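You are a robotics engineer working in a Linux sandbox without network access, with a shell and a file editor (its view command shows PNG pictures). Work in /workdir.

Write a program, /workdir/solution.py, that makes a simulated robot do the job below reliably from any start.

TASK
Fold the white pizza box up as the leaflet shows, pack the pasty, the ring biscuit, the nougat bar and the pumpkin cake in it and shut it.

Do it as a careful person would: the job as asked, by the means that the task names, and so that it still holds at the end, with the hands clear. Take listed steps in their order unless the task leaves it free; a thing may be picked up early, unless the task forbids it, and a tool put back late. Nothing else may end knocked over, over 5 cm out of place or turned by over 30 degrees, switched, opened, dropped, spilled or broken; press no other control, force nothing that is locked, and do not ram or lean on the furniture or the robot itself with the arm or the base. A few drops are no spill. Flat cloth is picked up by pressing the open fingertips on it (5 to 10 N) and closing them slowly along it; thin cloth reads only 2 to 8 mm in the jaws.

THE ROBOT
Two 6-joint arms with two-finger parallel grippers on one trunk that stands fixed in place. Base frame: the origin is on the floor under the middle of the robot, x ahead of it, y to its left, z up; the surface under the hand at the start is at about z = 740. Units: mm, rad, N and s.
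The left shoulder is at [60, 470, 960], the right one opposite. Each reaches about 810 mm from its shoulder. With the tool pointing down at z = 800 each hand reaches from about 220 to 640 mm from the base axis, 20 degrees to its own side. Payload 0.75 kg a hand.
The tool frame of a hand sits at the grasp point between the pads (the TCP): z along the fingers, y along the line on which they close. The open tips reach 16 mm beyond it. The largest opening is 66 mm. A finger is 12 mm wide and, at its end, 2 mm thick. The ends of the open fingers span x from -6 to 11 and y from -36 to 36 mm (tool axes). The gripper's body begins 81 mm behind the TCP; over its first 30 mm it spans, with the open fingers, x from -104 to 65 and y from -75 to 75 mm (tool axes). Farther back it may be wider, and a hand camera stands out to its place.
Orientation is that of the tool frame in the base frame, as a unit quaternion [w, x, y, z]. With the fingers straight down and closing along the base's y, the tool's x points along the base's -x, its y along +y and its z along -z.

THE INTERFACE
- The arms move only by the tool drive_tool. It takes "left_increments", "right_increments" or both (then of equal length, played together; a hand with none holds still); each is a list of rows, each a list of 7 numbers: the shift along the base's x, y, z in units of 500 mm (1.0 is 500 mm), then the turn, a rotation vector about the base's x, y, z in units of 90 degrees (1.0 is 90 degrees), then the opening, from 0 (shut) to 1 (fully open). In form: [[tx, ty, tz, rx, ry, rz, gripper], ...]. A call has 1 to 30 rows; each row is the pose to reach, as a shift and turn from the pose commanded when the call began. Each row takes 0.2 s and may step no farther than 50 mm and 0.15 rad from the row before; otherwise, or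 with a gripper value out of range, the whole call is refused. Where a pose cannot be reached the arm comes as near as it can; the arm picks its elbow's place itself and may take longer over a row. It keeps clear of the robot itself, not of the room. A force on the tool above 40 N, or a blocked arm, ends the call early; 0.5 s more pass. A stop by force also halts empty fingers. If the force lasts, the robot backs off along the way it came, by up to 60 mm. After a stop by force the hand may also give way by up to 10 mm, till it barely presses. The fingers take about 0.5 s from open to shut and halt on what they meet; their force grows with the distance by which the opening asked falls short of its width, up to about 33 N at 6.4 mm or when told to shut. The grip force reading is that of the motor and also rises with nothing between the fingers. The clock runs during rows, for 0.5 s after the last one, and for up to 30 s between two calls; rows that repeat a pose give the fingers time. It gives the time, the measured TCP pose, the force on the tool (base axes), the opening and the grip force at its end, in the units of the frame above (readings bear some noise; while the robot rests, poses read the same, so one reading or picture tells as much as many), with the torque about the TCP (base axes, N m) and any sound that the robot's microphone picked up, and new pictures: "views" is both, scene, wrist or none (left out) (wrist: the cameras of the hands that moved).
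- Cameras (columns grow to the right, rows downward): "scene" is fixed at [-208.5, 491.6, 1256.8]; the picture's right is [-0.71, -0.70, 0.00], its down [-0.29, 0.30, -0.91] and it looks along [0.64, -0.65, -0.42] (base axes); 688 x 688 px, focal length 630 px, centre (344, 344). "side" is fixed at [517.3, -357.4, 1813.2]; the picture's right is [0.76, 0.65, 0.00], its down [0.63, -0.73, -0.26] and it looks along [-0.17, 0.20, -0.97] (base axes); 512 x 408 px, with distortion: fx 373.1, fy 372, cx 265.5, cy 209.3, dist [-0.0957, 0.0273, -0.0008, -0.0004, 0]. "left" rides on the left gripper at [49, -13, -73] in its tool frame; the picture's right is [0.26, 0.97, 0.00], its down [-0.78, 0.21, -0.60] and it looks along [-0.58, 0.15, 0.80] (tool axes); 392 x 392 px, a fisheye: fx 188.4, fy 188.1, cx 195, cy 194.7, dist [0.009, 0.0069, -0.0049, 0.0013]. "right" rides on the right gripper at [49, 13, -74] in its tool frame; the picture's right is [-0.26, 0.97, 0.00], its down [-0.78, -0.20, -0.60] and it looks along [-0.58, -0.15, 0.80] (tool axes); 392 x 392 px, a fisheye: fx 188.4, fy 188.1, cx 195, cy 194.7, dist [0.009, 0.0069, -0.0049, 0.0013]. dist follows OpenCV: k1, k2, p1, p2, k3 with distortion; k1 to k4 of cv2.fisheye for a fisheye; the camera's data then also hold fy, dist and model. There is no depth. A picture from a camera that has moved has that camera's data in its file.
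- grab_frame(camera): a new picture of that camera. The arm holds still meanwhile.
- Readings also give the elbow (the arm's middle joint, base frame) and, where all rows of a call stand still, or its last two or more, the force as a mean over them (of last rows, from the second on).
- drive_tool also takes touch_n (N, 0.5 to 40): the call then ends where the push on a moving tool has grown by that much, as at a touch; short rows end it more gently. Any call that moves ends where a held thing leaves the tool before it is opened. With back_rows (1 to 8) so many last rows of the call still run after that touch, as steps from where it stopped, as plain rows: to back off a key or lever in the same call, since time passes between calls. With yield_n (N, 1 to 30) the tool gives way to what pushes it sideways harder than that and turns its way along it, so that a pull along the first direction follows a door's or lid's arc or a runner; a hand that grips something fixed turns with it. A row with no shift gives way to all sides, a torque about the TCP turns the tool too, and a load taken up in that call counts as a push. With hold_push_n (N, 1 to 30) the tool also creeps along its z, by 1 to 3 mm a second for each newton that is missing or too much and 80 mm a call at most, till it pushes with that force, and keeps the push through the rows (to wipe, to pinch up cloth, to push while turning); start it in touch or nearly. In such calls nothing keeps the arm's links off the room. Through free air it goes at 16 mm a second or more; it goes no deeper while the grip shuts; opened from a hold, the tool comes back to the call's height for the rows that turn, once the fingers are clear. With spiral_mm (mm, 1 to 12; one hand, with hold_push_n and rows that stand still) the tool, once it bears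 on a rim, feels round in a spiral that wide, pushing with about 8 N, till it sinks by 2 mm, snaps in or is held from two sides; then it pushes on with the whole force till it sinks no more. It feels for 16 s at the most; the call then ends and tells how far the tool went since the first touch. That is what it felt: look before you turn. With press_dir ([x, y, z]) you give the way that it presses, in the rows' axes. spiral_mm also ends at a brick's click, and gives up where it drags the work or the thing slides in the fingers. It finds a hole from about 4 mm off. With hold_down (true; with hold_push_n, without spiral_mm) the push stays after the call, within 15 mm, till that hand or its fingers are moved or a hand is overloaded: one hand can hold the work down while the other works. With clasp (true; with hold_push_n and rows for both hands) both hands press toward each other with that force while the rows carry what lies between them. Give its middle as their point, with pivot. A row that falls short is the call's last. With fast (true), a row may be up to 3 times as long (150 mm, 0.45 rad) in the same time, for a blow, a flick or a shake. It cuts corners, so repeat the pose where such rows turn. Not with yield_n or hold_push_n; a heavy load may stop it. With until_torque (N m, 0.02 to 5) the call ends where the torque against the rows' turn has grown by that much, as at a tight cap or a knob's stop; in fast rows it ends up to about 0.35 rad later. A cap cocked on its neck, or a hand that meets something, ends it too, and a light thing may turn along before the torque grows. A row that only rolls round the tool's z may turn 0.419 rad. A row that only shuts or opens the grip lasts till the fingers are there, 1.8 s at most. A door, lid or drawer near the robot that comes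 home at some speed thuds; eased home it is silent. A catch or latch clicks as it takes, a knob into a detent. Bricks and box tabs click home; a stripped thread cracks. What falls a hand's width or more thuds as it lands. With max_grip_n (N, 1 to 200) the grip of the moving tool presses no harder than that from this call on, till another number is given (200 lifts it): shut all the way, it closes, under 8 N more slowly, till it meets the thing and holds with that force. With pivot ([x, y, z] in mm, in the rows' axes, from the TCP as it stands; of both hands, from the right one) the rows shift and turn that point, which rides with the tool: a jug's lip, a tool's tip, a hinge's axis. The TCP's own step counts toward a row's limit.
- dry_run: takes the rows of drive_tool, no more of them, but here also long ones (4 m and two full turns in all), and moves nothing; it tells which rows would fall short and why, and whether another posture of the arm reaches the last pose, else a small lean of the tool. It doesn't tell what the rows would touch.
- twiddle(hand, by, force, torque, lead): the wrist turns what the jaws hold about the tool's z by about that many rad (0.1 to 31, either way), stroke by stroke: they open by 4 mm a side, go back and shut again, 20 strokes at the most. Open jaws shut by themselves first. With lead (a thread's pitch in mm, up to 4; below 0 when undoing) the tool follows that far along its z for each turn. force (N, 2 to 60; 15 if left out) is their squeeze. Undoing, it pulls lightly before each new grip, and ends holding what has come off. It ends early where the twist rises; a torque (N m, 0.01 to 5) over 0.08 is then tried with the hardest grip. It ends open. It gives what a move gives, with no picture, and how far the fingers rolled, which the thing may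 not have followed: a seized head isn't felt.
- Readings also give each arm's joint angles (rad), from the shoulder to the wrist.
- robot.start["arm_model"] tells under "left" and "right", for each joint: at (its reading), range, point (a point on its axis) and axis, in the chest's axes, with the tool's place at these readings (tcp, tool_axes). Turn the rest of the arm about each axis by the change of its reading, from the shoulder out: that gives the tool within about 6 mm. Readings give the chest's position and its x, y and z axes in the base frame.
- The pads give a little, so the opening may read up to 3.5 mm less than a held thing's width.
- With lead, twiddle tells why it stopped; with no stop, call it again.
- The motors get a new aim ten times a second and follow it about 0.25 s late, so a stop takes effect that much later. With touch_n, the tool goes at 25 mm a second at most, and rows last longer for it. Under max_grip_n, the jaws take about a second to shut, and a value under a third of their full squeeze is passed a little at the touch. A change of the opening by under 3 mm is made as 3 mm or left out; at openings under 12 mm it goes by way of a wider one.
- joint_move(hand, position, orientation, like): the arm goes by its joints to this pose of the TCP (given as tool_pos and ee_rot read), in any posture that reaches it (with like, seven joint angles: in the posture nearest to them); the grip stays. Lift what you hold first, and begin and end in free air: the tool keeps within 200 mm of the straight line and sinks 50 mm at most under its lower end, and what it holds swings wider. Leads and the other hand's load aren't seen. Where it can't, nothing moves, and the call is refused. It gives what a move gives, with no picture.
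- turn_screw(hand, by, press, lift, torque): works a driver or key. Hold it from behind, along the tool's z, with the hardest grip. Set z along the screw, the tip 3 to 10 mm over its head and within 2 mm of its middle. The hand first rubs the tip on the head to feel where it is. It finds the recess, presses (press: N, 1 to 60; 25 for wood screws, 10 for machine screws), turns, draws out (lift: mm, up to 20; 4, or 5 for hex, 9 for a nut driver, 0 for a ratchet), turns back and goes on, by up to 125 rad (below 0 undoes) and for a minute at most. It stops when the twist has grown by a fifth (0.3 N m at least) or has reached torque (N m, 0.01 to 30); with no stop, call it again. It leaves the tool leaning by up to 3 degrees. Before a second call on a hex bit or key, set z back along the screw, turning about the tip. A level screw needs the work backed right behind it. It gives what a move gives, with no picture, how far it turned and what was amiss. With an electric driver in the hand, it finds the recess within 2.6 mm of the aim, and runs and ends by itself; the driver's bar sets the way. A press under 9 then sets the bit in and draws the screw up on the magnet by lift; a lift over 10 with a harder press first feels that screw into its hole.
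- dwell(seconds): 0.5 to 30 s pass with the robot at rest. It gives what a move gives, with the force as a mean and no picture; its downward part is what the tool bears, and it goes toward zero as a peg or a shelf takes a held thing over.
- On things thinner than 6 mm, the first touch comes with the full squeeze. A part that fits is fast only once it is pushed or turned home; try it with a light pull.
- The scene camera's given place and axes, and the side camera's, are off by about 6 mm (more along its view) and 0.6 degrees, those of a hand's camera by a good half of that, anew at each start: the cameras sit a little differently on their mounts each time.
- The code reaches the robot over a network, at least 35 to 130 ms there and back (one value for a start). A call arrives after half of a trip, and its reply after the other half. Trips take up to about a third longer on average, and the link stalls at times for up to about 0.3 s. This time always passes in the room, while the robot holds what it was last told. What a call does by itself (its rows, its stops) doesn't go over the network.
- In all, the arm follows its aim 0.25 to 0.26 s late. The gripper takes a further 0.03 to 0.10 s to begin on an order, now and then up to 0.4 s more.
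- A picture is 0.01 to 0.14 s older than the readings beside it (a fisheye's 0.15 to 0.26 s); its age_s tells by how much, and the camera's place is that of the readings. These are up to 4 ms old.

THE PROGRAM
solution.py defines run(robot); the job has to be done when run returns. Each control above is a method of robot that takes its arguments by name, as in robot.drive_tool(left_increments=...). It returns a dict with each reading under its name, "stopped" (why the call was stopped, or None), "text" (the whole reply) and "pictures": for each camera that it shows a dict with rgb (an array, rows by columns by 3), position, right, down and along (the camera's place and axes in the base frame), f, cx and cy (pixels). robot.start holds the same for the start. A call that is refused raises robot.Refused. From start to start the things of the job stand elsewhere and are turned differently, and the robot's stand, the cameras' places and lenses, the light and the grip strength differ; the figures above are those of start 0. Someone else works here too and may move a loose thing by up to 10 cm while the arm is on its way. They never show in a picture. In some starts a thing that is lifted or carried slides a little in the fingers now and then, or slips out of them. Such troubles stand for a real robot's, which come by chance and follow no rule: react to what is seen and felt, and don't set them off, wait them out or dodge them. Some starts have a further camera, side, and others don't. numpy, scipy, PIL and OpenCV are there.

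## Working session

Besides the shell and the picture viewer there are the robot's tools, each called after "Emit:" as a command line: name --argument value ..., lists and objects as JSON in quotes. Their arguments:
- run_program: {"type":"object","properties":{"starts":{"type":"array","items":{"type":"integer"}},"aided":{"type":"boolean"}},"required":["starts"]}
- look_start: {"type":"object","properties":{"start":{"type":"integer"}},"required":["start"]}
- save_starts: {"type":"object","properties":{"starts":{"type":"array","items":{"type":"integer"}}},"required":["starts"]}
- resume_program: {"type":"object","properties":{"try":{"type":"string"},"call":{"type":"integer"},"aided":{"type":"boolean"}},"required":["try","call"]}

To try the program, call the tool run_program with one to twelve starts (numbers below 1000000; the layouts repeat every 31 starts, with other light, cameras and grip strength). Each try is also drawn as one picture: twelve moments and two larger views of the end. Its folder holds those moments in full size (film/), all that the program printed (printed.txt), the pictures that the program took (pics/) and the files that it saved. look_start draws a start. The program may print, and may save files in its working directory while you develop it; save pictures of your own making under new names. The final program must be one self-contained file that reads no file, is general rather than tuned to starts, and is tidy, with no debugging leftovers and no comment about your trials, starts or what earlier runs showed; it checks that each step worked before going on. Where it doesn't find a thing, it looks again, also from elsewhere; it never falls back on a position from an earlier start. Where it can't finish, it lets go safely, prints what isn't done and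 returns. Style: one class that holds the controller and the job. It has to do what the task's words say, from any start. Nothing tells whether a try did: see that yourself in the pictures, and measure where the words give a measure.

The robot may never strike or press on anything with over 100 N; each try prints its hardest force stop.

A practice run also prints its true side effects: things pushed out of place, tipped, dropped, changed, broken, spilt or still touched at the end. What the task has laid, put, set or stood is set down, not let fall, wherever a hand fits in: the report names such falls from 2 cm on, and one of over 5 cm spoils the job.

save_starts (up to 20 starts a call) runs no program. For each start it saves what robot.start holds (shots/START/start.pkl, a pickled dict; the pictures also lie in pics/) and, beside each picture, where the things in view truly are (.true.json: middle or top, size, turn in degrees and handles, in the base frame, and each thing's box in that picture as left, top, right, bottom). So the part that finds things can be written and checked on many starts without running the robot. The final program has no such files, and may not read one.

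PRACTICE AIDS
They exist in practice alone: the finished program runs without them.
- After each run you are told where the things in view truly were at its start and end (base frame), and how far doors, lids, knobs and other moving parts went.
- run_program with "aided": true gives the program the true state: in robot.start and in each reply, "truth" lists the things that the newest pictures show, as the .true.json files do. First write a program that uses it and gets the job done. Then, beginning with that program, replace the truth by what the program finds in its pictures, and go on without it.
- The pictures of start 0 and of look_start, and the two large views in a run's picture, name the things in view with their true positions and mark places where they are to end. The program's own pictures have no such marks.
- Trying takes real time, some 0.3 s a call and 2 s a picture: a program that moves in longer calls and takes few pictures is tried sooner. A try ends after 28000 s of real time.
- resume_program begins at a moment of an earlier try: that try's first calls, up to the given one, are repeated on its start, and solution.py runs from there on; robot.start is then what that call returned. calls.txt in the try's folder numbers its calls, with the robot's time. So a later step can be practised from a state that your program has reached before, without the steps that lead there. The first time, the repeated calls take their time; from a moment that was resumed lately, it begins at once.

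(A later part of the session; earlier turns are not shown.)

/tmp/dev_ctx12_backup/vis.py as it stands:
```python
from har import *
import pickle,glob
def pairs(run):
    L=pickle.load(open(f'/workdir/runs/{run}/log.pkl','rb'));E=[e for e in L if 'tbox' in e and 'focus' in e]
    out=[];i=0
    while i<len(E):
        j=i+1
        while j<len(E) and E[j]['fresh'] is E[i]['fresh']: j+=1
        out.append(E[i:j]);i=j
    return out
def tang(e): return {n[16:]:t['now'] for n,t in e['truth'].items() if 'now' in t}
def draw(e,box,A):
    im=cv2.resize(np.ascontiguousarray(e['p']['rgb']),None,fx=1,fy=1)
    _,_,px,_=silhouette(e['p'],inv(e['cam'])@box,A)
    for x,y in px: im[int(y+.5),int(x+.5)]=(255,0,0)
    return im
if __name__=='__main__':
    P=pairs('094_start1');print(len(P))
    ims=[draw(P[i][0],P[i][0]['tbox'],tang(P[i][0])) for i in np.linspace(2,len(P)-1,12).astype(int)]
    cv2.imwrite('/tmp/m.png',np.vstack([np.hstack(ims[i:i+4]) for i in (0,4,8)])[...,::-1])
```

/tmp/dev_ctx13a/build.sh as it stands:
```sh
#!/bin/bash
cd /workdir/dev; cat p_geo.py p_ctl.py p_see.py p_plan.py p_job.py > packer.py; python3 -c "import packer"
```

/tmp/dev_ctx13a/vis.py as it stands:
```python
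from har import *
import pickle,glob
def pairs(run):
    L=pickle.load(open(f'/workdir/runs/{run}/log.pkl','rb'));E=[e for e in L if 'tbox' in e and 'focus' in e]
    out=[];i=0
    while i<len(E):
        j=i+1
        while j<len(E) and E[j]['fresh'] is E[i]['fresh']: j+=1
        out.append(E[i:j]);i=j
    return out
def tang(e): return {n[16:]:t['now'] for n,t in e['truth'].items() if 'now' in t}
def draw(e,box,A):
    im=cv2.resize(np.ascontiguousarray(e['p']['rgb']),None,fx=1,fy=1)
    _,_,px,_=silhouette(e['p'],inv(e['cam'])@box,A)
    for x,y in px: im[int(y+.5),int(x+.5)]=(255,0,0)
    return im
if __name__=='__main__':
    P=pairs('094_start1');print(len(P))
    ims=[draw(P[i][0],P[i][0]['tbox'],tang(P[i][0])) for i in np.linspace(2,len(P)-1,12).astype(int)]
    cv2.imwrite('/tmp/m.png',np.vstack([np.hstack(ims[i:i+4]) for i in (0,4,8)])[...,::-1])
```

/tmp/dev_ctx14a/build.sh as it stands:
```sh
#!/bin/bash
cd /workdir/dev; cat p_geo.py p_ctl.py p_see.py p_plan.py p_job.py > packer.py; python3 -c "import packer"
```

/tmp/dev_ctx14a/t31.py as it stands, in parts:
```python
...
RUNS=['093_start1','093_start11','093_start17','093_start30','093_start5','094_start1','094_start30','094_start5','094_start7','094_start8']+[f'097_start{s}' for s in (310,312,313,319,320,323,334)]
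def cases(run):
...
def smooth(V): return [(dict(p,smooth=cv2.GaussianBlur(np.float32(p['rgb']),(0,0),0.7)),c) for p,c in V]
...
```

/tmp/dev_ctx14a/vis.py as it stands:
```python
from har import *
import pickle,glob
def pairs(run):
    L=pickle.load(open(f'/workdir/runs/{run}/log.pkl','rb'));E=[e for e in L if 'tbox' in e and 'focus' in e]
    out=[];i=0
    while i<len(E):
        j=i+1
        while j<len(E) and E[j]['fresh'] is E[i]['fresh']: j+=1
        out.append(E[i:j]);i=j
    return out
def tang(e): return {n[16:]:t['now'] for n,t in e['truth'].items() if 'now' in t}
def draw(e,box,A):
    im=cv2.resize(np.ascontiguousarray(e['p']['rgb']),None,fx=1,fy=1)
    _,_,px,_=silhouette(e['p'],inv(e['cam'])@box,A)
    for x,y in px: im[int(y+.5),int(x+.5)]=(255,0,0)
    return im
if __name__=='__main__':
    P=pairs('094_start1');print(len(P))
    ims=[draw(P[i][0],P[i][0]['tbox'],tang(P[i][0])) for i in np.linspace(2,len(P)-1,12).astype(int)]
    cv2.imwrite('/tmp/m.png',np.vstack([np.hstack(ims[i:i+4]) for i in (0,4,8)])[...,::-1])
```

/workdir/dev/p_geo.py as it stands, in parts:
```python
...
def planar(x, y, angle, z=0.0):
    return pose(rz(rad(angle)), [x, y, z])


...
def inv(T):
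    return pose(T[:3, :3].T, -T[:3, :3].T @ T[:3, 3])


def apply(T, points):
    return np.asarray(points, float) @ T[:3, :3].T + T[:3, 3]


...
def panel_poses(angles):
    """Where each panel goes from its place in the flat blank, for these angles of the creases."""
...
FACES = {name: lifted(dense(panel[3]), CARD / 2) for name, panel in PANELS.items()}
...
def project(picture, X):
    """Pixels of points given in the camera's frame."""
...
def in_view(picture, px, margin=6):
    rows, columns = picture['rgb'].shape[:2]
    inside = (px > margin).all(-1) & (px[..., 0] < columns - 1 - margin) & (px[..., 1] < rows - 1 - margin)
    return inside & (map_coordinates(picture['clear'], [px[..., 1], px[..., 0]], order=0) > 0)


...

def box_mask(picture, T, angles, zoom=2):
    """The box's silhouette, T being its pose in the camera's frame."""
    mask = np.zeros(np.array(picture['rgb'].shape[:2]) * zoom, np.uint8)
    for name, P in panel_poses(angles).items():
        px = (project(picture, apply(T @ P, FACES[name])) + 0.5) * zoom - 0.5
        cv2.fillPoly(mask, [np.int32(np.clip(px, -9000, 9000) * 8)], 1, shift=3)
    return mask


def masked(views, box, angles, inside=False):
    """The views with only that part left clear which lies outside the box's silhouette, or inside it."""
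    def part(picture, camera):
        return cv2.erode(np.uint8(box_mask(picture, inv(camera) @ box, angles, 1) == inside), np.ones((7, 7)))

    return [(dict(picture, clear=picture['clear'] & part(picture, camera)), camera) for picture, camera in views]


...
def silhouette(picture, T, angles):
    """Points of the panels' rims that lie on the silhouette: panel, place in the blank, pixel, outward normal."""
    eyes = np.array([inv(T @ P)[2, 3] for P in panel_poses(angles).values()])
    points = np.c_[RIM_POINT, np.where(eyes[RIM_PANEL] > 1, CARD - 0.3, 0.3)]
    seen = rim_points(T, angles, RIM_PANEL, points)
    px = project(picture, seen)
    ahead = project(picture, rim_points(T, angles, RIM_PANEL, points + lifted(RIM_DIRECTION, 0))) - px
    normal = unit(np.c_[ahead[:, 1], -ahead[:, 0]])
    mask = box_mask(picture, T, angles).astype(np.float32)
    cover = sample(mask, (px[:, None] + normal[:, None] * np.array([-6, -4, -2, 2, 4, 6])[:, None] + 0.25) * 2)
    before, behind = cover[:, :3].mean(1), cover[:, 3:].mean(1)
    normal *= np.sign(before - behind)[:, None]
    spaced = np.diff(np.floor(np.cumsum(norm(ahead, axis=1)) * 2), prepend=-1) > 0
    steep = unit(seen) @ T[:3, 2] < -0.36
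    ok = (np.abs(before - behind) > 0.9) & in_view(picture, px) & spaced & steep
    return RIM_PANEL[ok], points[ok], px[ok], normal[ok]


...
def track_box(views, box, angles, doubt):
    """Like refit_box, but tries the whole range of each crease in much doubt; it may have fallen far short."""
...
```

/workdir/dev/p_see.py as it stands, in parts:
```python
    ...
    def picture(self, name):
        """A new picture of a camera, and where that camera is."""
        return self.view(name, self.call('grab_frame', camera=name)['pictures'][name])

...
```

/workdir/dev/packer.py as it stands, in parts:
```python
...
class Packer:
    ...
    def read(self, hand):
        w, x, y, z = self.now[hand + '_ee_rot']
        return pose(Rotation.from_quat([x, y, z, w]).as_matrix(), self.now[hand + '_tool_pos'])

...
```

View /tmp/a.png

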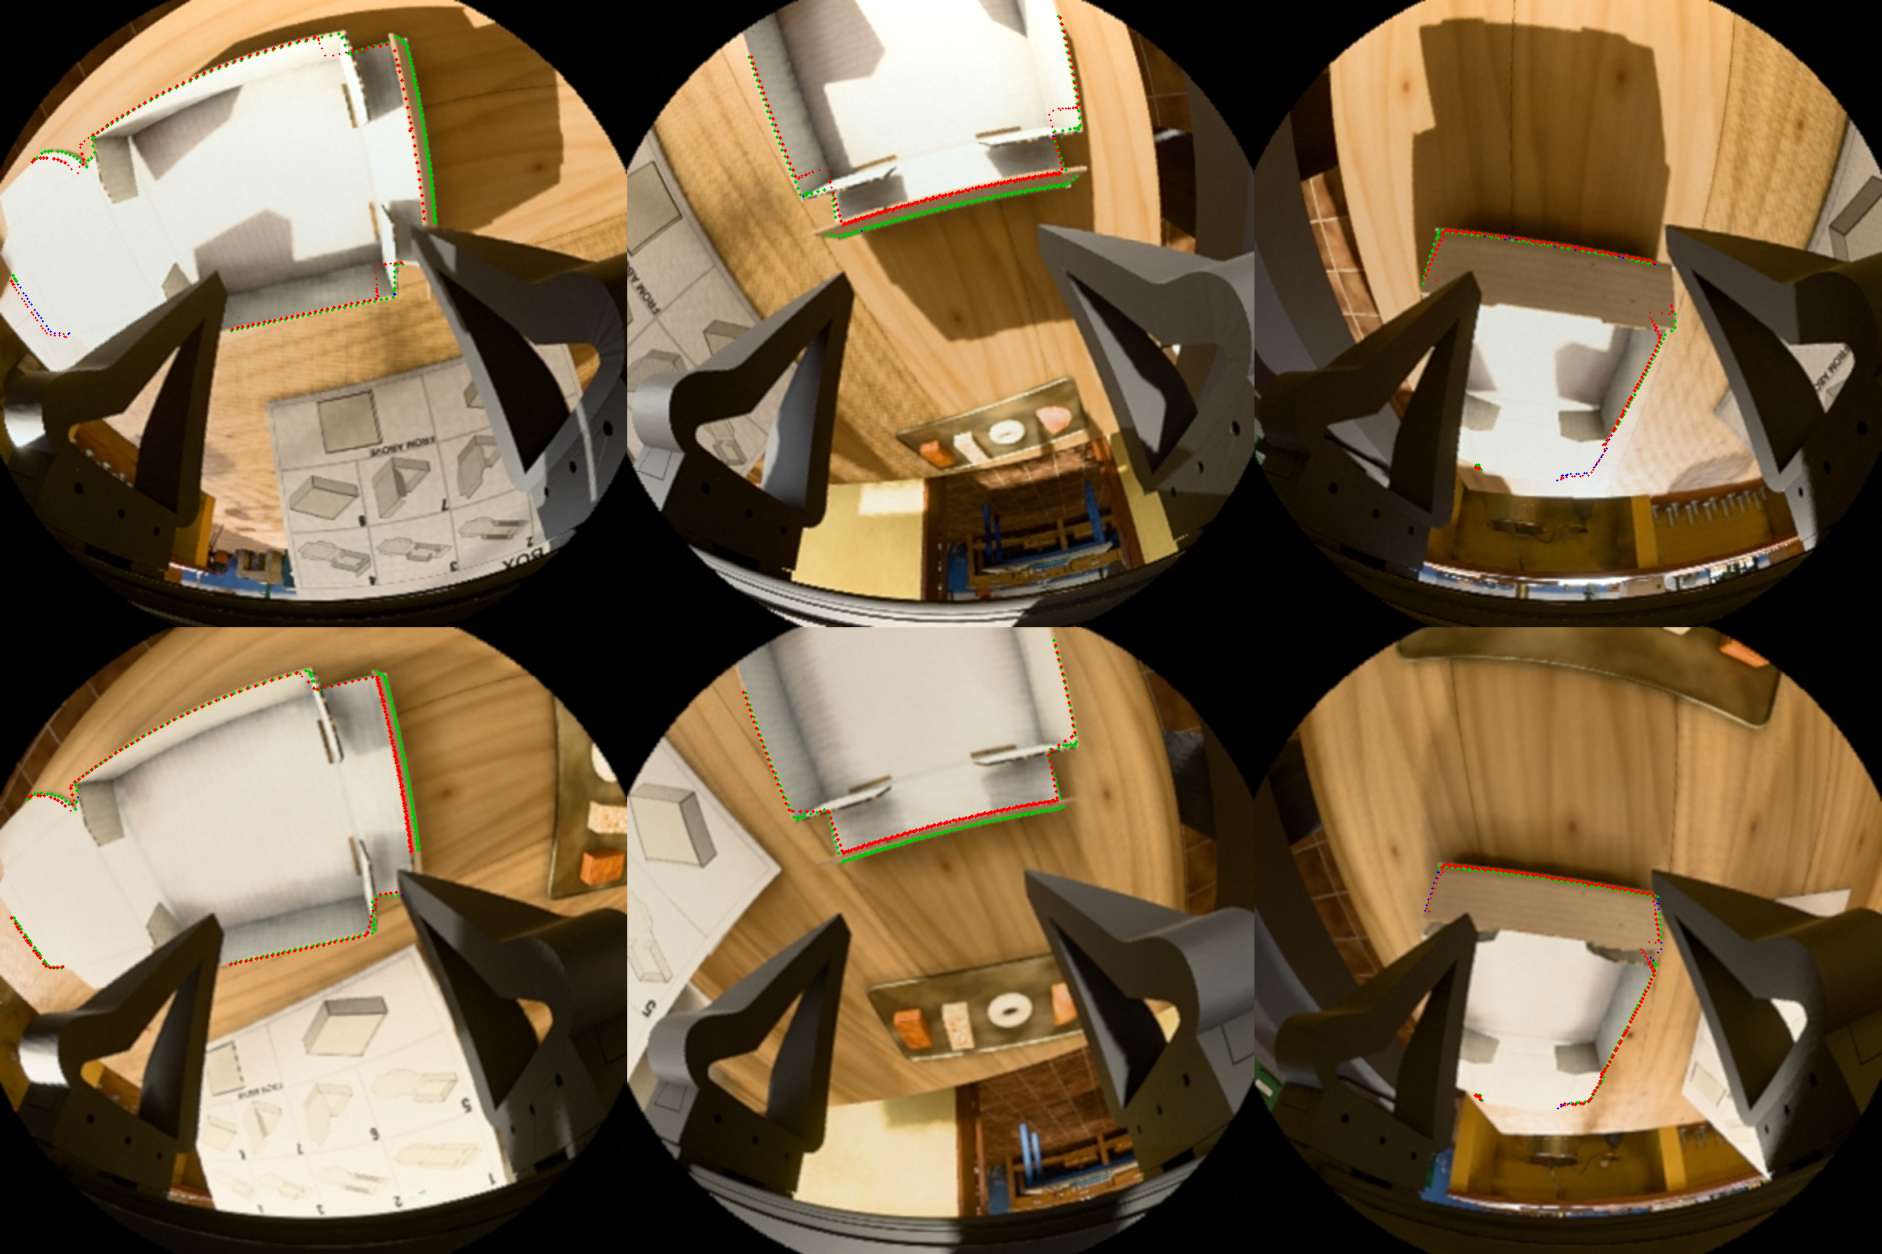

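```bash
cd /workdir/dev; cat t31.py
```

```text
import sys,os
os.environ['OMP_NUM_THREADS']=os.environ['OPENBLAS_NUM_THREADS']='1'
from vis import *
import packer
cv2.setNumThreads(1)
RUNS=['093_start1','093_start11','093_start17','093_start30','093_start5','094_start1','094_start30','094_start5','094_start7','094_start8']+[f'097_start{s}' for s in (310,312,313,319,320,323,334)]
def cases(run):
    f=f'/tmp/cases_{run}.pkl'
    if os.path.exists(f): return pickle.load(open(f,'rb'))
    out=[];S=pickle.load(open(f'/workdir/runs/{run}/states.pkl','rb'));leaf=S[min(S)]['leaflet'];prev={};rng=np.random.default_rng(0)
    for i,P in enumerate(pairs(run)):
        e=P[0];T=tang(e);A={};D={}
        for k,v in e['angles'].items():
            d=e['doubt'].get(k,3)
            if len(P)>2 and d==20: d=15 if abs(T.get(k,0)-prev.get(k,0))>7 else 3
            A[k],D[k]=(v,d) if d>3 else (T.get(k,0)+rng.normal(0,2),3)
        if T.get('inner wall',0)>80 and T.get('front wall',0)>87:
            for k in PANELS:
                if k in('front wall','wall top','inner wall') or 'side' in k or 'front ear' in k: A[k]=90.;D[k]=.5
        if D.get('lid',0)>9 and A['lid']<20: A['lid']=0;D['lid']=6
        V=[]
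        for x in P[:2]:
            p=dict(x['p'],clear=x['p']['clear'].copy());blank_out(p,inv(x['cam'])@leaf,LEAFLET_FACE);V.append((p,x['cam']))
        prev=T;out.append(dict(run=run,i=i,n=P[-1]['n'],views=V,box=e['box'],A=A,D=D,T=T,tbox=e['tbox'],fresh=e['fresh']))
    pickle.dump(out,open(f,'wb'));return out
def smooth(V): return [(dict(p,smooth=cv2.GaussianBlur(np.float32(p['rgb']),(0,0),0.7)),c) for p,c in V]
def one(run):
    res=[]
    for c in cases(run):
        if not any(d>3 for d in c['D'].values()) and 'back wall' not in c['A'] and c['i']%3: continue
        box,new,share=packer.track_box(smooth(c['views']),c['box'],c['A'],c['D']);d=inv(c['tbox'])@box
        res.append(dict({k:v for k,v in c.items() if k!='views'},d=[*d[:2,3],heading(d)],share=share,est=new))
    return res
def report(R,full=True):
    D=np.array([r['d'] for r in R]);print(len(R),'box',np.percentile(np.abs(D),[50,90,98],axis=0).round(2).tolist(),'share',np.percentile([r['share'] for r in R],[0,1,5,20,50]).round(2).tolist())
    for v in('s','F','A','K','w','P'):
        E=np.array([(r['T'][k],r['est'][k]-r['T'][k],int(r['run'].split('start')[1])) for r in R for k in r['D'] if SHORT[k][-1]==v and r['D'][k]>3 and 'white pizza box '+k in r['fresh']])
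        print(v,len(E),np.percentile(E[:,1],[0,10,50,90,100]).round(1),'rms %.1f'%np.sqrt((E[:,1]**2).mean()),*[f'{s:.0f}/{a:.0f}:{b:+.0f}' for a,b,s in E if abs(b)>6][:14*full])
    print(*[f"{r['run'][1:3]}/{r['run'][9:]}:{r['n']}{np.round(r['d'],1)}" for r in R if max(np.abs(r['d'])*[1,1,3])>4][:12])
def ev(full=True):
    from multiprocessing import Pool
    with Pool(2) as p: R=sum(p.map(one,RUNS,1),[])
    pickle.dump(R,open('/tmp/R.pkl','wb'));report(R,full)
if __name__=='__main__': ev()
```

```bash
cd /workdir/dev; sed -i "s/+\[f'097_start{s}' for s in (310,312,313,319,320,323,334)\]/+[f'097_start{s}' for s in (310,312,313,319,320,323,334)]+[f'098_start{s}' for s in (353,355,356,357,359,360,361,362,364)]/; s/for x in P\[:2\]:/for x in P[:2+('098' in run and e['doubt'].get('front wall',0)>3)]:/" t31.py; grep -n "def pairs" -A14 vis.py; time python t31.py
```

```text
3:def pairs(run):
4-    L=pickle.load(open(f'/workdir/runs/{run}/log.pkl','rb'));E=[e for e in L if 'tbox' in e and 'focus' in e]
5-    out=[];i=0
6-    while i<len(E):
7-        j=i+1
8-        while j<len(E) and E[j]['fresh'] is E[i]['fresh']: j+=1
9-        out.append(E[i:j]);i=j
10-    return out
11-def tang(e): return {n[16:]:t['now'] for n,t in e['truth'].items() if 'now' in t}
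12-def draw(e,box,A):
13-    im=cv2.resize(np.ascontiguousarray(e['p']['rgb']),None,fx=1,fy=1)
14-    _,_,px,_=silhouette(e['p'],inv(e['cam'])@box,A)
15-    for x,y in px: im[int(y+.5),int(x+.5)]=(255,0,0)
16-    return im
17-if __name__=='__main__':
1262 box [[0.52, 0.54, 0.12], [1.64, 1.55, 0.34], [2.45, 4.01, 0.49]] share [0.13, 0.59, 0.75, 0.82, 0.89]
s 382 [-22.9  -2.   -0.8   0.9  16.7] rms 2.0 364/81:-23 364/81:+17
F 87 [-58.2 -11.8  -2.4   1.4  16.2] rms 10.4 1/23:-12 1/36:-6 30/39:-8 5/28:-7 5/37:-6 1/37:-8 30/39:-6 5/34:-9 323/23:+16 334/32:-8 353/21:-11 355/24:-9 357/22:-7 361/26:-14
A 109 [-6.4 -3.4 -0.9  0.9 61.4] rms 6.4 5/68:-6 323/34:+61 364/63:+16
K 39 [-7.7 -5.7 -2.7  3.8 10. ] rms 4.4 310/82:+7 313/82:+10 313/82:-8 319/29:-6 320/82:+9 356/28:-6
w 214 [-35.3  -5.4  -0.8   2.8  12.8] rms 7.1 11/9:-8 5/9:-6 7/22:+6 310/95:-33 310/89:-14 310/93:-33 310/89:-13 312/35:-35 313/31:-35 313/90:-15 313/94:-32 313/90:-14 320/96:-33 320/90:-13
P 91 [-47.5 -13.6   0.    2.1  39.4] rms 14.1 313/48:+34 313/48:+38 313/48:+37 320/46:+39 334/36:-14 334/45:-14 334/68:-7 353/89:-47 355/88:-35 356/88:-33 359/89:-35 360/88:-44 361/89:-34 362/89:-31
93/17:813[ -2.3 -63.4   0.5] 94/1:400[-0.8 -9.4  0.2] 97/310:1001[-0.7 -5.4  0.2] 97/310:1051[-0.6 -6.5  0.2] 97/313:1069[ 0.3 -8.8 -0.1] 97/313:1106[-17.2  -3.1   0. ] 97/313:1112[ 0.2  8.  -0. ] 97/313:1151[-6.3 -4.   0.2] 97/320:113[-4.  -0.4  0.6] 97/320:971[-1.2 -7.1  0.1] 97/320:1007[-8.2 -4.   0.2] 97/334:468[ 0.3 -6.7 -0.1]
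real	2m21.209s
user	4m30.510s
sys	0m3.119s
```

```bash
cd /workdir/dev; python - <<'E'
s=open('p_geo.py').read()
a=s.index('def box_mask(');b=s.index('def masked(')
s=s[:a]+'''def box_mask(picture, T, angles, zoom=2):
    """The box's picture, T being its pose in the camera's frame: 2 where it is white, 1 where it is dull.

    The outer faces of standing panels are dull, for they take on the colour of the table.
    """
    mask, faces = np.zeros(np.array(picture['rgb'].shape[:2]) * zoom, np.uint8), []
    for name, P in panel_poses(angles).items():
        px = (project(picture, apply(T @ P, FACES[name])) + 0.5) * zoom - 0.5
        faces.append((1 if inv(T @ P)[2, 3] < 1 and P[2, 2] > -0.8 else 2, apply(P, FACES[name])[:, 2].max() // 20, px))
    for shade, _, px in sorted(faces, key=lambda face: (face[1], -face[0])):
        cv2.fillPoly(mask, [np.int32(np.clip(px, -9000, 9000) * 8)], shade, shift=3)
    return mask


'''+s[b:]
s=s.replace("np.uint8(box_mask(picture, inv(camera) @ box, angles, 1) == inside)","np.uint8((box_mask(picture, inv(camera) @ box, angles, 1) > 0) == inside)")
s=s.replace('''    ok = (np.abs(before - behind) > 0.9) & in_view(picture, px) & spaced & steep
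''','''    plain = np.ptp(cover.reshape(-1, 2, 3), axis=2).max(1) < 0.3
    ok = (np.abs(before - behind) > 0.8) & plain & in_view(picture, px) & spaced & steep
''')
open('p_geo.py','w').write(s)
E
sh build.sh; cat > t38.py <<'E'
from t31 import *
def one(run):
    res=[];rng=np.random.default_rng(1)
    for c in cases(run):
        if c['D'].get('front wall',0)<=3: continue
        box,new,share=packer.track_box(smooth(c['views']),c['tbox']@planar(*rng.normal(0,[3,3,1])),c['A'],c['D']);d=inv(c['tbox'])@box
        T=c['T'];res.append((run,c['n'],len(c['views']),T['front wall'],new['front wall']-T['front wall'],new['wall top']-T['wall top'],d[1,3],share))
    return res
if __name__=='__main__':
    from multiprocessing import Pool
    with Pool(2) as p: R=sum(p.map(one,RUNS,1),[])
    for k in (2,3):
        E=np.array([r[3:] for r in R if r[2]==k]);print(k,len(E),'F',np.percentile(E[:,1],[0,10,50,90,100]).round(1),'A',np.percentile(E[:,2],[0,10,50,90,100]).round(1),'y',np.percentile(E[:,3],[0,10,50,90,100]).round(1),'sh',np.percentile(E[:,4],[0,10,50]).round(2))
        print(*[f'{r[0][1:3]}/{r[0][9:]}:{r[1]} F{r[3]:.0f}{r[4]:+.0f} A{r[5]:+.0f} y{r[6]:+.0f};' for r in R if r[2]==k and (abs(r[4])>5 or abs(r[6])>3)][:20])
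E
python t38.py
```

```text
2 46 F [-13.8  -5.1  -1.6   1.5   6.4] A [-7.7 -3.   0.2  4.2 45.9] y [-18.   -0.6   0.3   1.3   2.8] sh [0.6 0.8 0.9]
93/17:415 F39-5 A+0 y-0; 93/30:408 F39-5 A+0 y-1; 94/5:361 F34-5 A+0 y-0; 97/312:468 F41-14 A+0 y-18; 97/323:442 F23+6 A-5 y-0; 97/323:569 F44-11 A+46 y+0; 97/334:449 F32-8 A-5 y+0;
3 41 F [-35.7 -14.   -1.2  -0.5   1.6] A [-3.2 -0.7  3.3  4.8 12.7] y [-19.4  -8.8   0.9   1.5   2.6] sh [0.4 0.6 0.8]
98/361:391 F26-12 A+5 y-7; 98/361:405 F37-15 A+5 y-11; 98/361:433 F47-17 A+7 y-13; 98/361:458 F41-29 A+0 y-18; 98/361:517 F41-11 A+4 y-7; 98/361:532 F45-14 A+0 y-9; 98/361:564 F51-12 A-3 y-19; 98/362:442 F23-9 A+7 y-5; 98/364:560 F84-36 A+1 y+1;
```

```bash
cd /workdir/runs; grep -n -B14 -A8 "STOP 551" 098_start364/full.txt | cut -c1-170; echo; for s in 353:371 355:454 357:155 362:184; do grep -B3 "STOP ${s#*:}" 098_start${s%:*}/full.txt | cut -c1-170; done
```

```text
154--48 52 1 [-47.   52.   49.2] [10.3 44.  17.6] g 66.0 0.0 F [-0. -1.  4.] Ls90 Rs90 Lf103 Rf104 F86 A92 B4 box [ 403.1 -214.9] 0
155--48 45 1 [-49.   50.6  47. ] [ 8.  42.  14.9] g 66.0 0.1 F [-5.  7.  4.] Ls91 Rs91 Lf105 Rf106 F88 A94 B4 box [ 403.1 -214.9] 0
156--47 39 4 [-50.1  49.9  44.9] [ 6.6 41.3 12.3] g 66.0 0.0 F [-1.  1.  8.] Ls92 Rs92 Lf105 Rf106 F88 A94 B6 box [ 402.9 -214.9] 0
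157--45 33 10 [-48.8  50.2  43.4] [ 2.7 42.6 13.1] g 60.2 3.7 F [ 1. -6. 12.] Ls92 Rs92 Lf104 Rf105 F88 A90 B12 box [ 402.7 -214.9] 0
158--42 28 14 [-45.4  49.8  41.4] [ 1.  43.1 13.8] g 54.4 8.8 F [ 0. -7. 14.] Ls92 Rs92 Lf103 Rf104 F87 A84 B23 box [ 402.5 -214.7] 0
159--37 23 6 [-37.2  49.5  30.5] [ 4.  44.6  6.6] g 47.9 6.3 F [  5. -14.   8.] Ls92 Rs92 Lf101 Rf102 F91 A44 B83 box [ 400.9 -213.7] 0
160--30 19 8 [-33.5  49.   27.3] [ 0.5 44.7  7.8] g 39.4 11.9 F [ 0. -5.  8.] Ls92 Rs92 Lf99 Rf99 F91 A37 B97 box [ 400.3 -213.3] -1
161--25 16 7 [-28.4  48.9  23.7] [ 0.3 44.9  7.3] g 33.3 10.0 F [  4. -10.   9.] Ls92 Rs92 Lf96 Rf96 F91 A35 B108 box [ 400.3 -213.3] -1
162--23 15 7 [-27.5  48.9  23. ] [ 0.3 45.   7. ] g 32.3 14.6 F [  4. -13.   7.] Ls92 Rs92 Lf96 Rf96 F91 A40 B105 box [ 400.3 -213.3] -1
163-STOP 542 row 6 (left hand): slip
164-upright [-32.9 -44.9   2.7] [  5.8 -42.8   3. ] g 38.8 0.1 F [-6. -1. 17.] Ls89 Rs89 Lf90 Rf90 F88 A87 B68 box [ 394.2 -210.6] -3
165-left away [-32.8 -44.9   2.5] [  2.8 -42.9   2.5] g 35.7 0.0 F [-4.  0. 20.] Ls89 Rs89 Lf90 Rf90 F88 A84 B64 box [ 395.  -210.6] -3
166-STOP 548 row 3 (right hand): slip
167-a 29 [-26.6 -44.8   2.6] [  2.2 -43.1   2.5] g 28.9 3.4 F [-8. -4. 12.] Ls89 Rs89 Lf90 Rf90 F88 A86 B70 box [ 395.  -210.6] -3
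168:STOP 551 row 2 (right hand): F at 40 N 
169-again 551 the right hand was held up
170-loc 560 [ -1.7 -34.2   0. ] 0.65 Ls89>89 Rs89>90 Lf89>71 Lb86>87 Rf89>79 Rb82>87 A71>77 F84>26 B52>34
171-check 562 right 156 0.85
172-down [-53.8 -42.9   2.5] [ 11.5 -43.1   1.5] g 65.3 0.0 F [ 8.  8. 15.] Ls89 Rs89 Lf89 Rf89 F84 A71 B52 box [ 397.9 -201.5] 0
173-held [-29.4 -42.1   4.2] [  8.5 -42.5  43.2] g 54.4 8.5 F [ 1.  9. 19.] Ls87 Rs87 Lf94 Rf94 F91 A69 B52 box [ 393.2 -219.6] 1
174--48 64 17 [-62.5  48.7  86.8] [-6.5 37.6 53.6] g 66.0 0.0 F [-6. 13. 19.] Ls88 Rs88 Lf94 Rf94 F91 A72 B49 box [ 395.6 -223.2] 2
175-STOP 572 row 4 (left hand): F at 47 N 
176-again 572 the left hand was held up

close 62.0 [-9.6 -0.8  2.6] [51.4 -0.7  0.9] g 61.0 8.6 F [ 7.  8. 16.] Ls82 Rs82 Lf86 Rf87 F1 A93 B2 box [ 386.3 -264.7] -14
roll 12 60.7 [-9.5 -0.7  2.9] [49.2 -0.7 15.5] g 60.0 8.4 F [ 8.  7. 14.] Ls82 Rs82 Lf86 Rf87 F17 A93 B2 box [ 385.5 -265.9] -14
roll 48 57.2 [-10.6  -0.4   3.4] [26.2 -0.6 44. ] g 54.8 2.8 F [ 3.  2. 20.] Ls82 Rs82 Lf88 Rf88 F59 A96 B1 box [ 385.5 -265.9] -14
STOP 371 row 1 (right hand): F at 42 N 
down 12.2 rest 16 [-16.3   1.    2.2] [47.5  1.4 -0. ] g 63.9 0.1 F [ 1.  3. 11.] Ls81 Rs79 Lf85 Rf86 F24 A86 B2 box [ 401.6 -253.3] -8
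close 60.1 [-16.1   0.9   2.3] [40.8  1.4  0.5] g 57.0 3.0 F [ 7.  6. 15.] Ls81 Rs79 Lf85 Rf86 F32 A86 B2 box [ 401.6 -253.3] -8
roll 48 52.1 [-17.7   0.6   2.6] [13.6  0.8 37. ] g 46.5 0.1 F [ 6.  2. 16.] Ls81 Rs80 Lf107 Rf110 F90 A69 B0 box [ 401.4 -253.5] -8
STOP 454 row 5 (right hand): F at 40 N 
close 62.0 [-9.9  0.9  1.4] [50.1  0.8 -0.6] g 60.0 10.1 F [-3. -4. 22.] Ls81 Rs1 Lf-0 Rf0 Lb-0 Rb0 box [ 399.1 -194.6] 5
roll 12 59.7 [-9.8  0.9  1.6] [48.   1.  14.3] g 59.2 7.9 F [-4. -4. 21.] Ls81 Rs18 Lf-0 Rf0 Lb-0 Rb0 box [ 399.1 -194.6] 5
roll 48 56.2 [-6.6  0.8  2.9] [27.3  0.7 41.8] g 51.6 5.2 F [-8. -6. 23.] Ls81 Rs58 Lf-0 Rf0 Lb-0 Rb0 box [ 399.1 -194.5] 5
STOP 155 row 2 (right hand): F at 40 N 
down 11.3 rest 4 [-12.6   0.5   2.7] [51.4  0.6  0.6] g 64.0 0.1 F [12.  6. 15.] Ls4 Rs81 Lf-0 Rf-1 Lb0 Rb-1 box [ 372.4 -234.5] 0
close 61.5 [-12.2   0.6   2.4] [49.8  0.6  0.4] g 62.1 8.5 F [ 9.  3. 17.] Ls4 Rs81 Lf-0 Rf-1 Lb0 Rb-1 box [ 372.  -234.5] 0
roll 48 56.0 [-11.1  -0.4   3.5] [24.6 -0.1 43. ] g 53.2 3.0 F [ 8.  4. 17.] Ls64 Rs81 Lf-0 Rf-1 Lb0 Rb-1 box [ 371.9 -234.3] 0
STOP 184 row 2 (right hand): F at 40 N 
```

```bash
cd /workdir/runs; for s in 361 357; do echo == $s; grep -A40 "== bringing" 098_start$s/full.txt | grep -v "^loc\|^check" | cut -c1-175 | head -44; done
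```

```text
== 361
== bringing the box within reach
spot 960 pump 150 2.4 [-1.1 -0.5] 1
spot 960 ring 150 2.4 [-2.3  1.6] 83
spot 960 past 150 1.4 [-2.4  1.8] 3
spot 960 noug 150 2.3 [-1.2  0.5] 0
move [ 391. -190.] 4 [330. -88.] 15 front wall
# BriBoxWitRea 976 t2229 K28 L-2 Lw96 Rw91 P58
== packing the pasty
spot 979 past 28 1.5 [-4.4  2.2] 1
pasty gripped tip [371.5 215.4 747.8] lean 26 g 34.9 2.4 [359.0, 224.0, 754.0] 101.0 0  inbox [120.4 292.3  14. ]
kept True tip [ 373.  -125.2  826.1] lean 27 g 65.8 0.1 [361.0, -118.0, 753.0] 104.0 0  inbox [ 34.8 -38.8  13. ]
spot 993 past 0 2.7 [1.3 2.3] -2
# PacPas 993 t2265 K28 L-2 Lw96 Rw91 P58
== packing the ring biscuit
spot 996 ring 28 1.8 [-2.4  0.6] 83
ring biscuit gripped tip [449.9 219.3 749.3] lean 0 g 48.8 2.1 [438.0, 221.0, 753.0] 97.0 0  inbox [196.  269.2  13. ]
kept True tip [293.8 -62.3 823.7] lean 0 g 66.0 0.1 [284.0, -61.0, 751.0] 62.0 0  inbox [-25.  36.  11.]
spot 1010 ring 0 3.0 [-0.8  0.4] -62
# PacRinBis 1010 t2295 K28 L-2 Lw96 Rw91 P58
== packing the nougat bar
spot 1012 noug 28 0.9 [-7.3 -1.1] 0
spot 1018 noug 150 2.0 [-0.3 -1.6] 0
spot 1021 noug 28 0.9 [-5.3 -1.3] 0
spot 1027 noug 150 2.3 [-0.3 -1.6] 0
spot 1030 noug 28 1.1 [-10.3   0.1] 0
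spot 1032 noug 28 1.1 [-4.3 -0.3] 0
nougat bar gripped tip [515.3 241.4 748.2] lean 21 g 26.4 6.9 [504.0, 249.0, 753.0] 94.0 0  inbox [267.  279.4  13. ]
kept True tip [ 305.2 -140.6  815.2] lean 21 g 66.0 0.0 [293.0, -136.0, 751.0] 105.0 0  inbox [-35.5 -38.8  11. ]
spot 1044 noug 0 1.1 [-10.1  -1. ] 1
# PacNouBar 1044 t2366 K28 L-2 Lw96 Rw91 P58
== packing the pumpkin cake
spot 1047 pump 28 2.3 [-0.7  2.5] 1
pumpkin cake gripped tip [572.  243.3 748.4] lean 10 g 28.4 6.5 [561.0, 246.0, 755.0] 100.0 0  inbox [321.3 261.9  15. ]
kept True tip [355.5 -46.9 822.9] lean 10 g 66.0 0.0 [343.0, -44.0, 752.0] 105.0 0  inbox [36.4 37.4 12. ]
== 357
== bringing the box within reach
spot 804 pump 150 2.1 [ 0.3 -2.9] 0
spot 804 ring 150 2.2 [ 0.1 -0.9] -80
spot 804 past 150 1.7 [-1. -0.] 2
spot 804 noug 150 1.8 [ 0.3 -1.9] 1
move [ 401. -194.] 6 [330. -88.] 15 front wall
# BriBoxWitRea 821 t1808 K27 L-2 Lw95 Rw90 P59
== packing the pasty
spot 824 past 28 1.8 [-1.9 -1.1] 0
pasty gripped tip [436.  240.6 746.6] lean 26 g 35.9 2.1 [440.0, 247.0, 754.0] 84.0 0  inbox [189.6 287.9  14. ]
STOP 828 row 15 (left hand): slip
kept False tip [ 376.3 -114.4  814.2] lean 25 g 66.0 0.1 [355.0, -61.0, 752.0] 116.0 173  inbox [24.9 14.1 12. ]
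spot 832 past 0 1.5 [ 2.5 -3.2] 4
# PacPas 832 t1833 K27 L-2 Lw95 Rw90 P59
== packing the ring biscuit
spot 834 ring 28 2.2 [ 0.1 -0.9] -80
ring biscuit gripped tip [510.4 217.6 745. ] lean 26 g 50.2 3.0 [517.0, 220.0, 753.0] 80.0 0  inbox [256.5 241.2  13. ]
kept True tip [ 339.5 -141.5  814.2] lean 26 g 65.7 0.1 [341.0, -139.0, 751.0] 145.0 0  inbox [ -9.6 -57.2  11. ]
spot 848 ring 0 2.8 [-1.4  0.6] 35
# PacRinBis 848 t1863 K27 L-2 Lw95 Rw90 P59
== packing the nougat bar
spot 850 noug 28 1.5 [1.8 0.5] 1
nougat bar gripped tip [584.3 228.1 750.8] lean 10 g 26.2 2.3 [588.0, 228.0, 753.0] 78.0 0  inbox [327.1 229.8  13. ]
kept True tip [300.6 -78.1 821.6] lean 10 g 66.0 0.0 [304.0, -80.0, 751.0] 106.0 0  inbox [-29.3   9.6  11. ]
spot 861 noug 0 1.1 [ 2.6 -0.6] 0
# PacNouBar 861 t1887 K27 L-2 Lw95 Rw90 P59
== packing the pumpkin cake
tray [-0.  0.] [493.3 253.3] 170 [499.0, 248.0] 80.0
spot 877 pump 150 2.5 [ 0.3 -2.9] 0
tray [0. 0.] [468.7 250.4] 172 [479.0, 258.0] 80.0
spot 889 pump 150 2.4 [-0.7 -3.1] 0
tray [-0.  0.] [444.7 274.4] 170 [455.0, 269.0] 81.0
spot 903 pump 150 2.6 [-0.6 -4. ] -1
tray [0. 0.] [424.7 270.4] 172 [433.0, 278.0] 80.0
spot 917 pump 150 2.6 [-0.5 -4.1] 0
```

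```bash
cd /workdir/runs; grep -A75 "== folding the right lid wing" 098_start362/full.txt | grep "^loc\|^down\|^swept\|^#\|again\|move" | cut -c1-150 | head -40; for s in 353 355 356 357 359 360 361 364; do grep "^# Fol.*Lid\|^# RaiBac\|^# ShuLid" 098_start$s/out.txt | cut -c3- | tr '\n' ';' | sed 's/K-*0 L-*0 //g'; echo; done; sed -n 826,830p 098_start357/calls.txt | cut -c1-250
```

```text
loc 648 [-1.3 -0.9  0.5] 0.86
down 18.1 rest 0 [-18.3   3.6   2.7] [47.3  4.2  0.2] g 65.6 0.0 F [11. -0. 12.] K-0 L0 Lw96 Rw0 P0 box [ 388.8 -255.2] 24
loc 660 [-0.7 -0.2  0.4] 0.85 Rw0>-2
down 18.1 rest -2 [-19.1   1.2   2.8] [46.1  1.4  0.5] g 65.3 1.4 F [ 5. -1.  9.] K-0 L0 Lw96 Rw0 P0 box [ 387.3 -255.5] 24
loc 672 [-0.5 -0.3  0.4] 0.85 Rw0>-2
down 18.1 rest -2 [-19.2   2.3   2.8] [45.3  2.7  0.3] g 64.5 0.1 F [10. -1. 10.] K-0 L0 Lw96 Rw0 P0 box [ 386.  -255.7] 24
loc 685 [ 0.1 -0.2  0.3] 0.85 Rw0>-3
down 18.1 rest -3 [-19.7   1.    2.8] [46.2  1.   0.5] g 65.9 0.1 F [ 3. -1.  7.] K-0 L0 Lw96 Rw0 P0 box [ 385.2 -255.9] 24
loc 697 [-0.5 -0.1  0.3] 0.85 Rw0>-2
down 18.1 rest -2 [-18.4   0.7   2.6] [46.9  0.8  0.3] g 65.3 2.3 F [ 7. -2. 10.] K-0 L0 Lw96 Rw0 P0 box [ 384.4 -256.4] 24
loc 709 [-0.6 -0.2  0.5] 0.86 Rw0>-3
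down 18.1 rest -3 [-18.4   1.    2.9] [46.7  1.3  0.6] g 65.1 0.7 F [ 4.  0. 10.] K-0 L0 Lw96 Rw0 P0 box [ 383.1 -256.6] 23
loc 721 [-0.9 -0.3  0.4] 0.85 Rw0>-2
down 18.1 rest -2 [-19.6   1.    2.9] [46.3  1.9  0.4] g 65.9 0.5 F [ 4. -1.  9.] K-0 L0 Lw96 Rw0 P0 box [ 383.  -256.7] 23
loc 733 [-0.2  0.1  0.2] 0.86 Rw0>-3
down 18.1 rest -3 [-19.9   1.6   2.9] [45.6  2.   0.6] g 65.6 1.5 F [ 5. -1.  8.] K-0 L0 Lw96 Rw0 P0 box [ 381.9 -256.8] 23
loc 747 [-0.8 -0.1  0.4] 0.85 Rw0>-2
down 18.1 rest -2 [-19.6   1.2   2.8] [46.3  2.2  0.5] g 65.9 0.1 F [ 2. -0.  7.] K-0 L0 Lw96 Rw0 P0 box [ 380.6 -257.3] 23
loc 762 [-0.4 -0.   0.3] 0.85 Rw0>-2
down 18.1 rest -2 [-18.8   1.5   3. ] [46.8  2.   0.6] g 65.6 0.2 F [ 3. -0.  8.] K-0 L0 Lw96 Rw0 P0 box [ 379.8 -257.1] 23
loc 776 [-0.8 -0.1  0.5] 0.87 Rw0>-2
down 18.1 rest -2 [-18.9   1.6   2.8] [46.2  2.1  0.6] g 65.1 1.0 F [ 4. -3. 12.] K-0 L0 Lw96 Rw0 P0 box [ 378.4 -257.4] 22
loc 790 [-0.8 -0.2  0.4] 0.86 Rw0>-2
down 18.1 rest -2 [-18.3   1.8   2.8] [47.6  2.3  0.5] g 65.9 0.1 F [ 3. -0. 14.] K-0 L0 Lw96 Rw0 P0 box [ 377.6 -257.6] 22
again 798 the right lid wing does not come up
loc 805 [-0.9 -0.2  0.4] 0.87 Lb100>87 Rb92>88 Lw96>95 Rw0>-2
down 18.1 rest -2 [-19.7   1.1   2.9] [46.2  1.3  0.5] g 65.9 0.0 F [4. 0. 8.] K-0 L0 Lw96 Rw0 P0 box [ 376.9 -258.5] 22
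loc 817 [-0.7 -0.5  0.3] 0.88 Rw0>-2
down 18.1 rest -2 [-18.5   0.5   2.8] [47.   1.3  0.6] g 65.6 1.1 F [ 6. -2. 10.] K-0 L0 Lw96 Rw0 P0 box [ 375.9 -258.8] 22
loc 830 [-0.2 -0.2  0.4] 0.85 Rw0>-3
down 18.1 rest -3 [-19.3   0.6   3. ] [46.6  1.   0.6] g 65.9 1.2 F [2. 2. 9.] K-0 L0 Lw96 Rw0 P0 box [ 376.1 -259.4] 22
FolLefLidWinIn 581 t1316 Lw96 Rw0 P0;FolRigLidWinIn 637 t1444 Lw96 Rw95 P0;FolLidFlaIn 684 t1542 Lw96 Rw95 P60;RaiBacWal 720 t1620 K26 L-2 Lw96 Rw90 P60;ShuLid 888 t1988 K88 L91 Lw96 Rw90 P89;
FolLefLidWinIn 642 t1436 Lw95 Rw1 P0;FolRigLidWinIn 714 t1596 Lw95 Rw93 P0;FolLidFlaIn 761 t1694 Lw95 Rw93 P60;RaiBacWal 794 t1768 K27 L-2 Lw95 Rw90 P60;ShuLid 966 t2142 K88 L91 Lw94 Rw90 P88;
FolLefLidWinIn 632 t1406 Lw95 Rw1 P0;FolRigLidWinIn 688 t1528 Lw95 Rw96 P0;FolLidFlaIn 749 t1655 Lw95 Rw96 P61;RaiBacWal 781 t1728 K28 L-2 Lw95 Rw90 P61;ShuLid 974 t2155 K88 L91 Lw94 Rw90 P88;
FolLefLidWinIn 641 t1423 Lw95 Rw0 P0;FolRigLidWinIn 704 t1556 Lw95 Rw96 P0;FolLidFlaIn 749 t1652 Lw95 Rw96 P62;RaiBacWal 797 t1749 K27 L-2 Lw95 Rw90 P59;
FolLefLidWinIn 587 t1320 Lw97 Rw1 P0;FolRigLidWinIn 658 t1487 Lw97 Rw97 P0;FolLidFlaIn 706 t1605 Lw97 Rw97 P62;RaiBacWal 742 t1685 K26 L-2 Lw97 Rw90 P56;ShuLid 904 t2037 K88 L91 Lw97 Rw90 P89;
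FolLefLidWinIn 606 t1351 Lw96 Rw1 P0;FolRigLidWinIn 646 t1441 Lw96 Rw95 P0;FolLidFlaIn 703 t1559 Lw96 Rw95 P59;RaiBacWal 757 t1684 K26 L-2 Lw96 Rw90 P53;ShuLid 933 t2058 K88 L91 Lw96 Rw90 P88;
FolLefLidWinIn 830 t1892 Lw96 Rw1 P0;FolRigLidWinIn 891 t2035 Lw96 Rw96 P0;FolLidFlaIn 919 t2099 Lw96 Rw96 P58;RaiBacWal 952 t2173 K28 L-2 Lw96 Rw91 P58;ShuLid 1107 t2503 K88 L91 Lw95 Rw91 P89;
FolLefLidWinIn 751 t1733 Lw96 Rw0 P0;FolRigLidWinIn 828 t1901 Lw96 Rw94 P0;FolLidFlaIn 873 t2000 Lw96 Rw94 P61;RaiBacWal 920 t2103 K26 L-2 Lw95 Rw90 P61;ShuLid 1060 t2415 K90 L92 Lw94 Rw90 P89;
826 1822.7 s drive_tool
827 1826.0 s drive_tool
828 1830.6 s drive_tool
829 1831.7 s drive_tool
830 1831.8 s grab_frame
```

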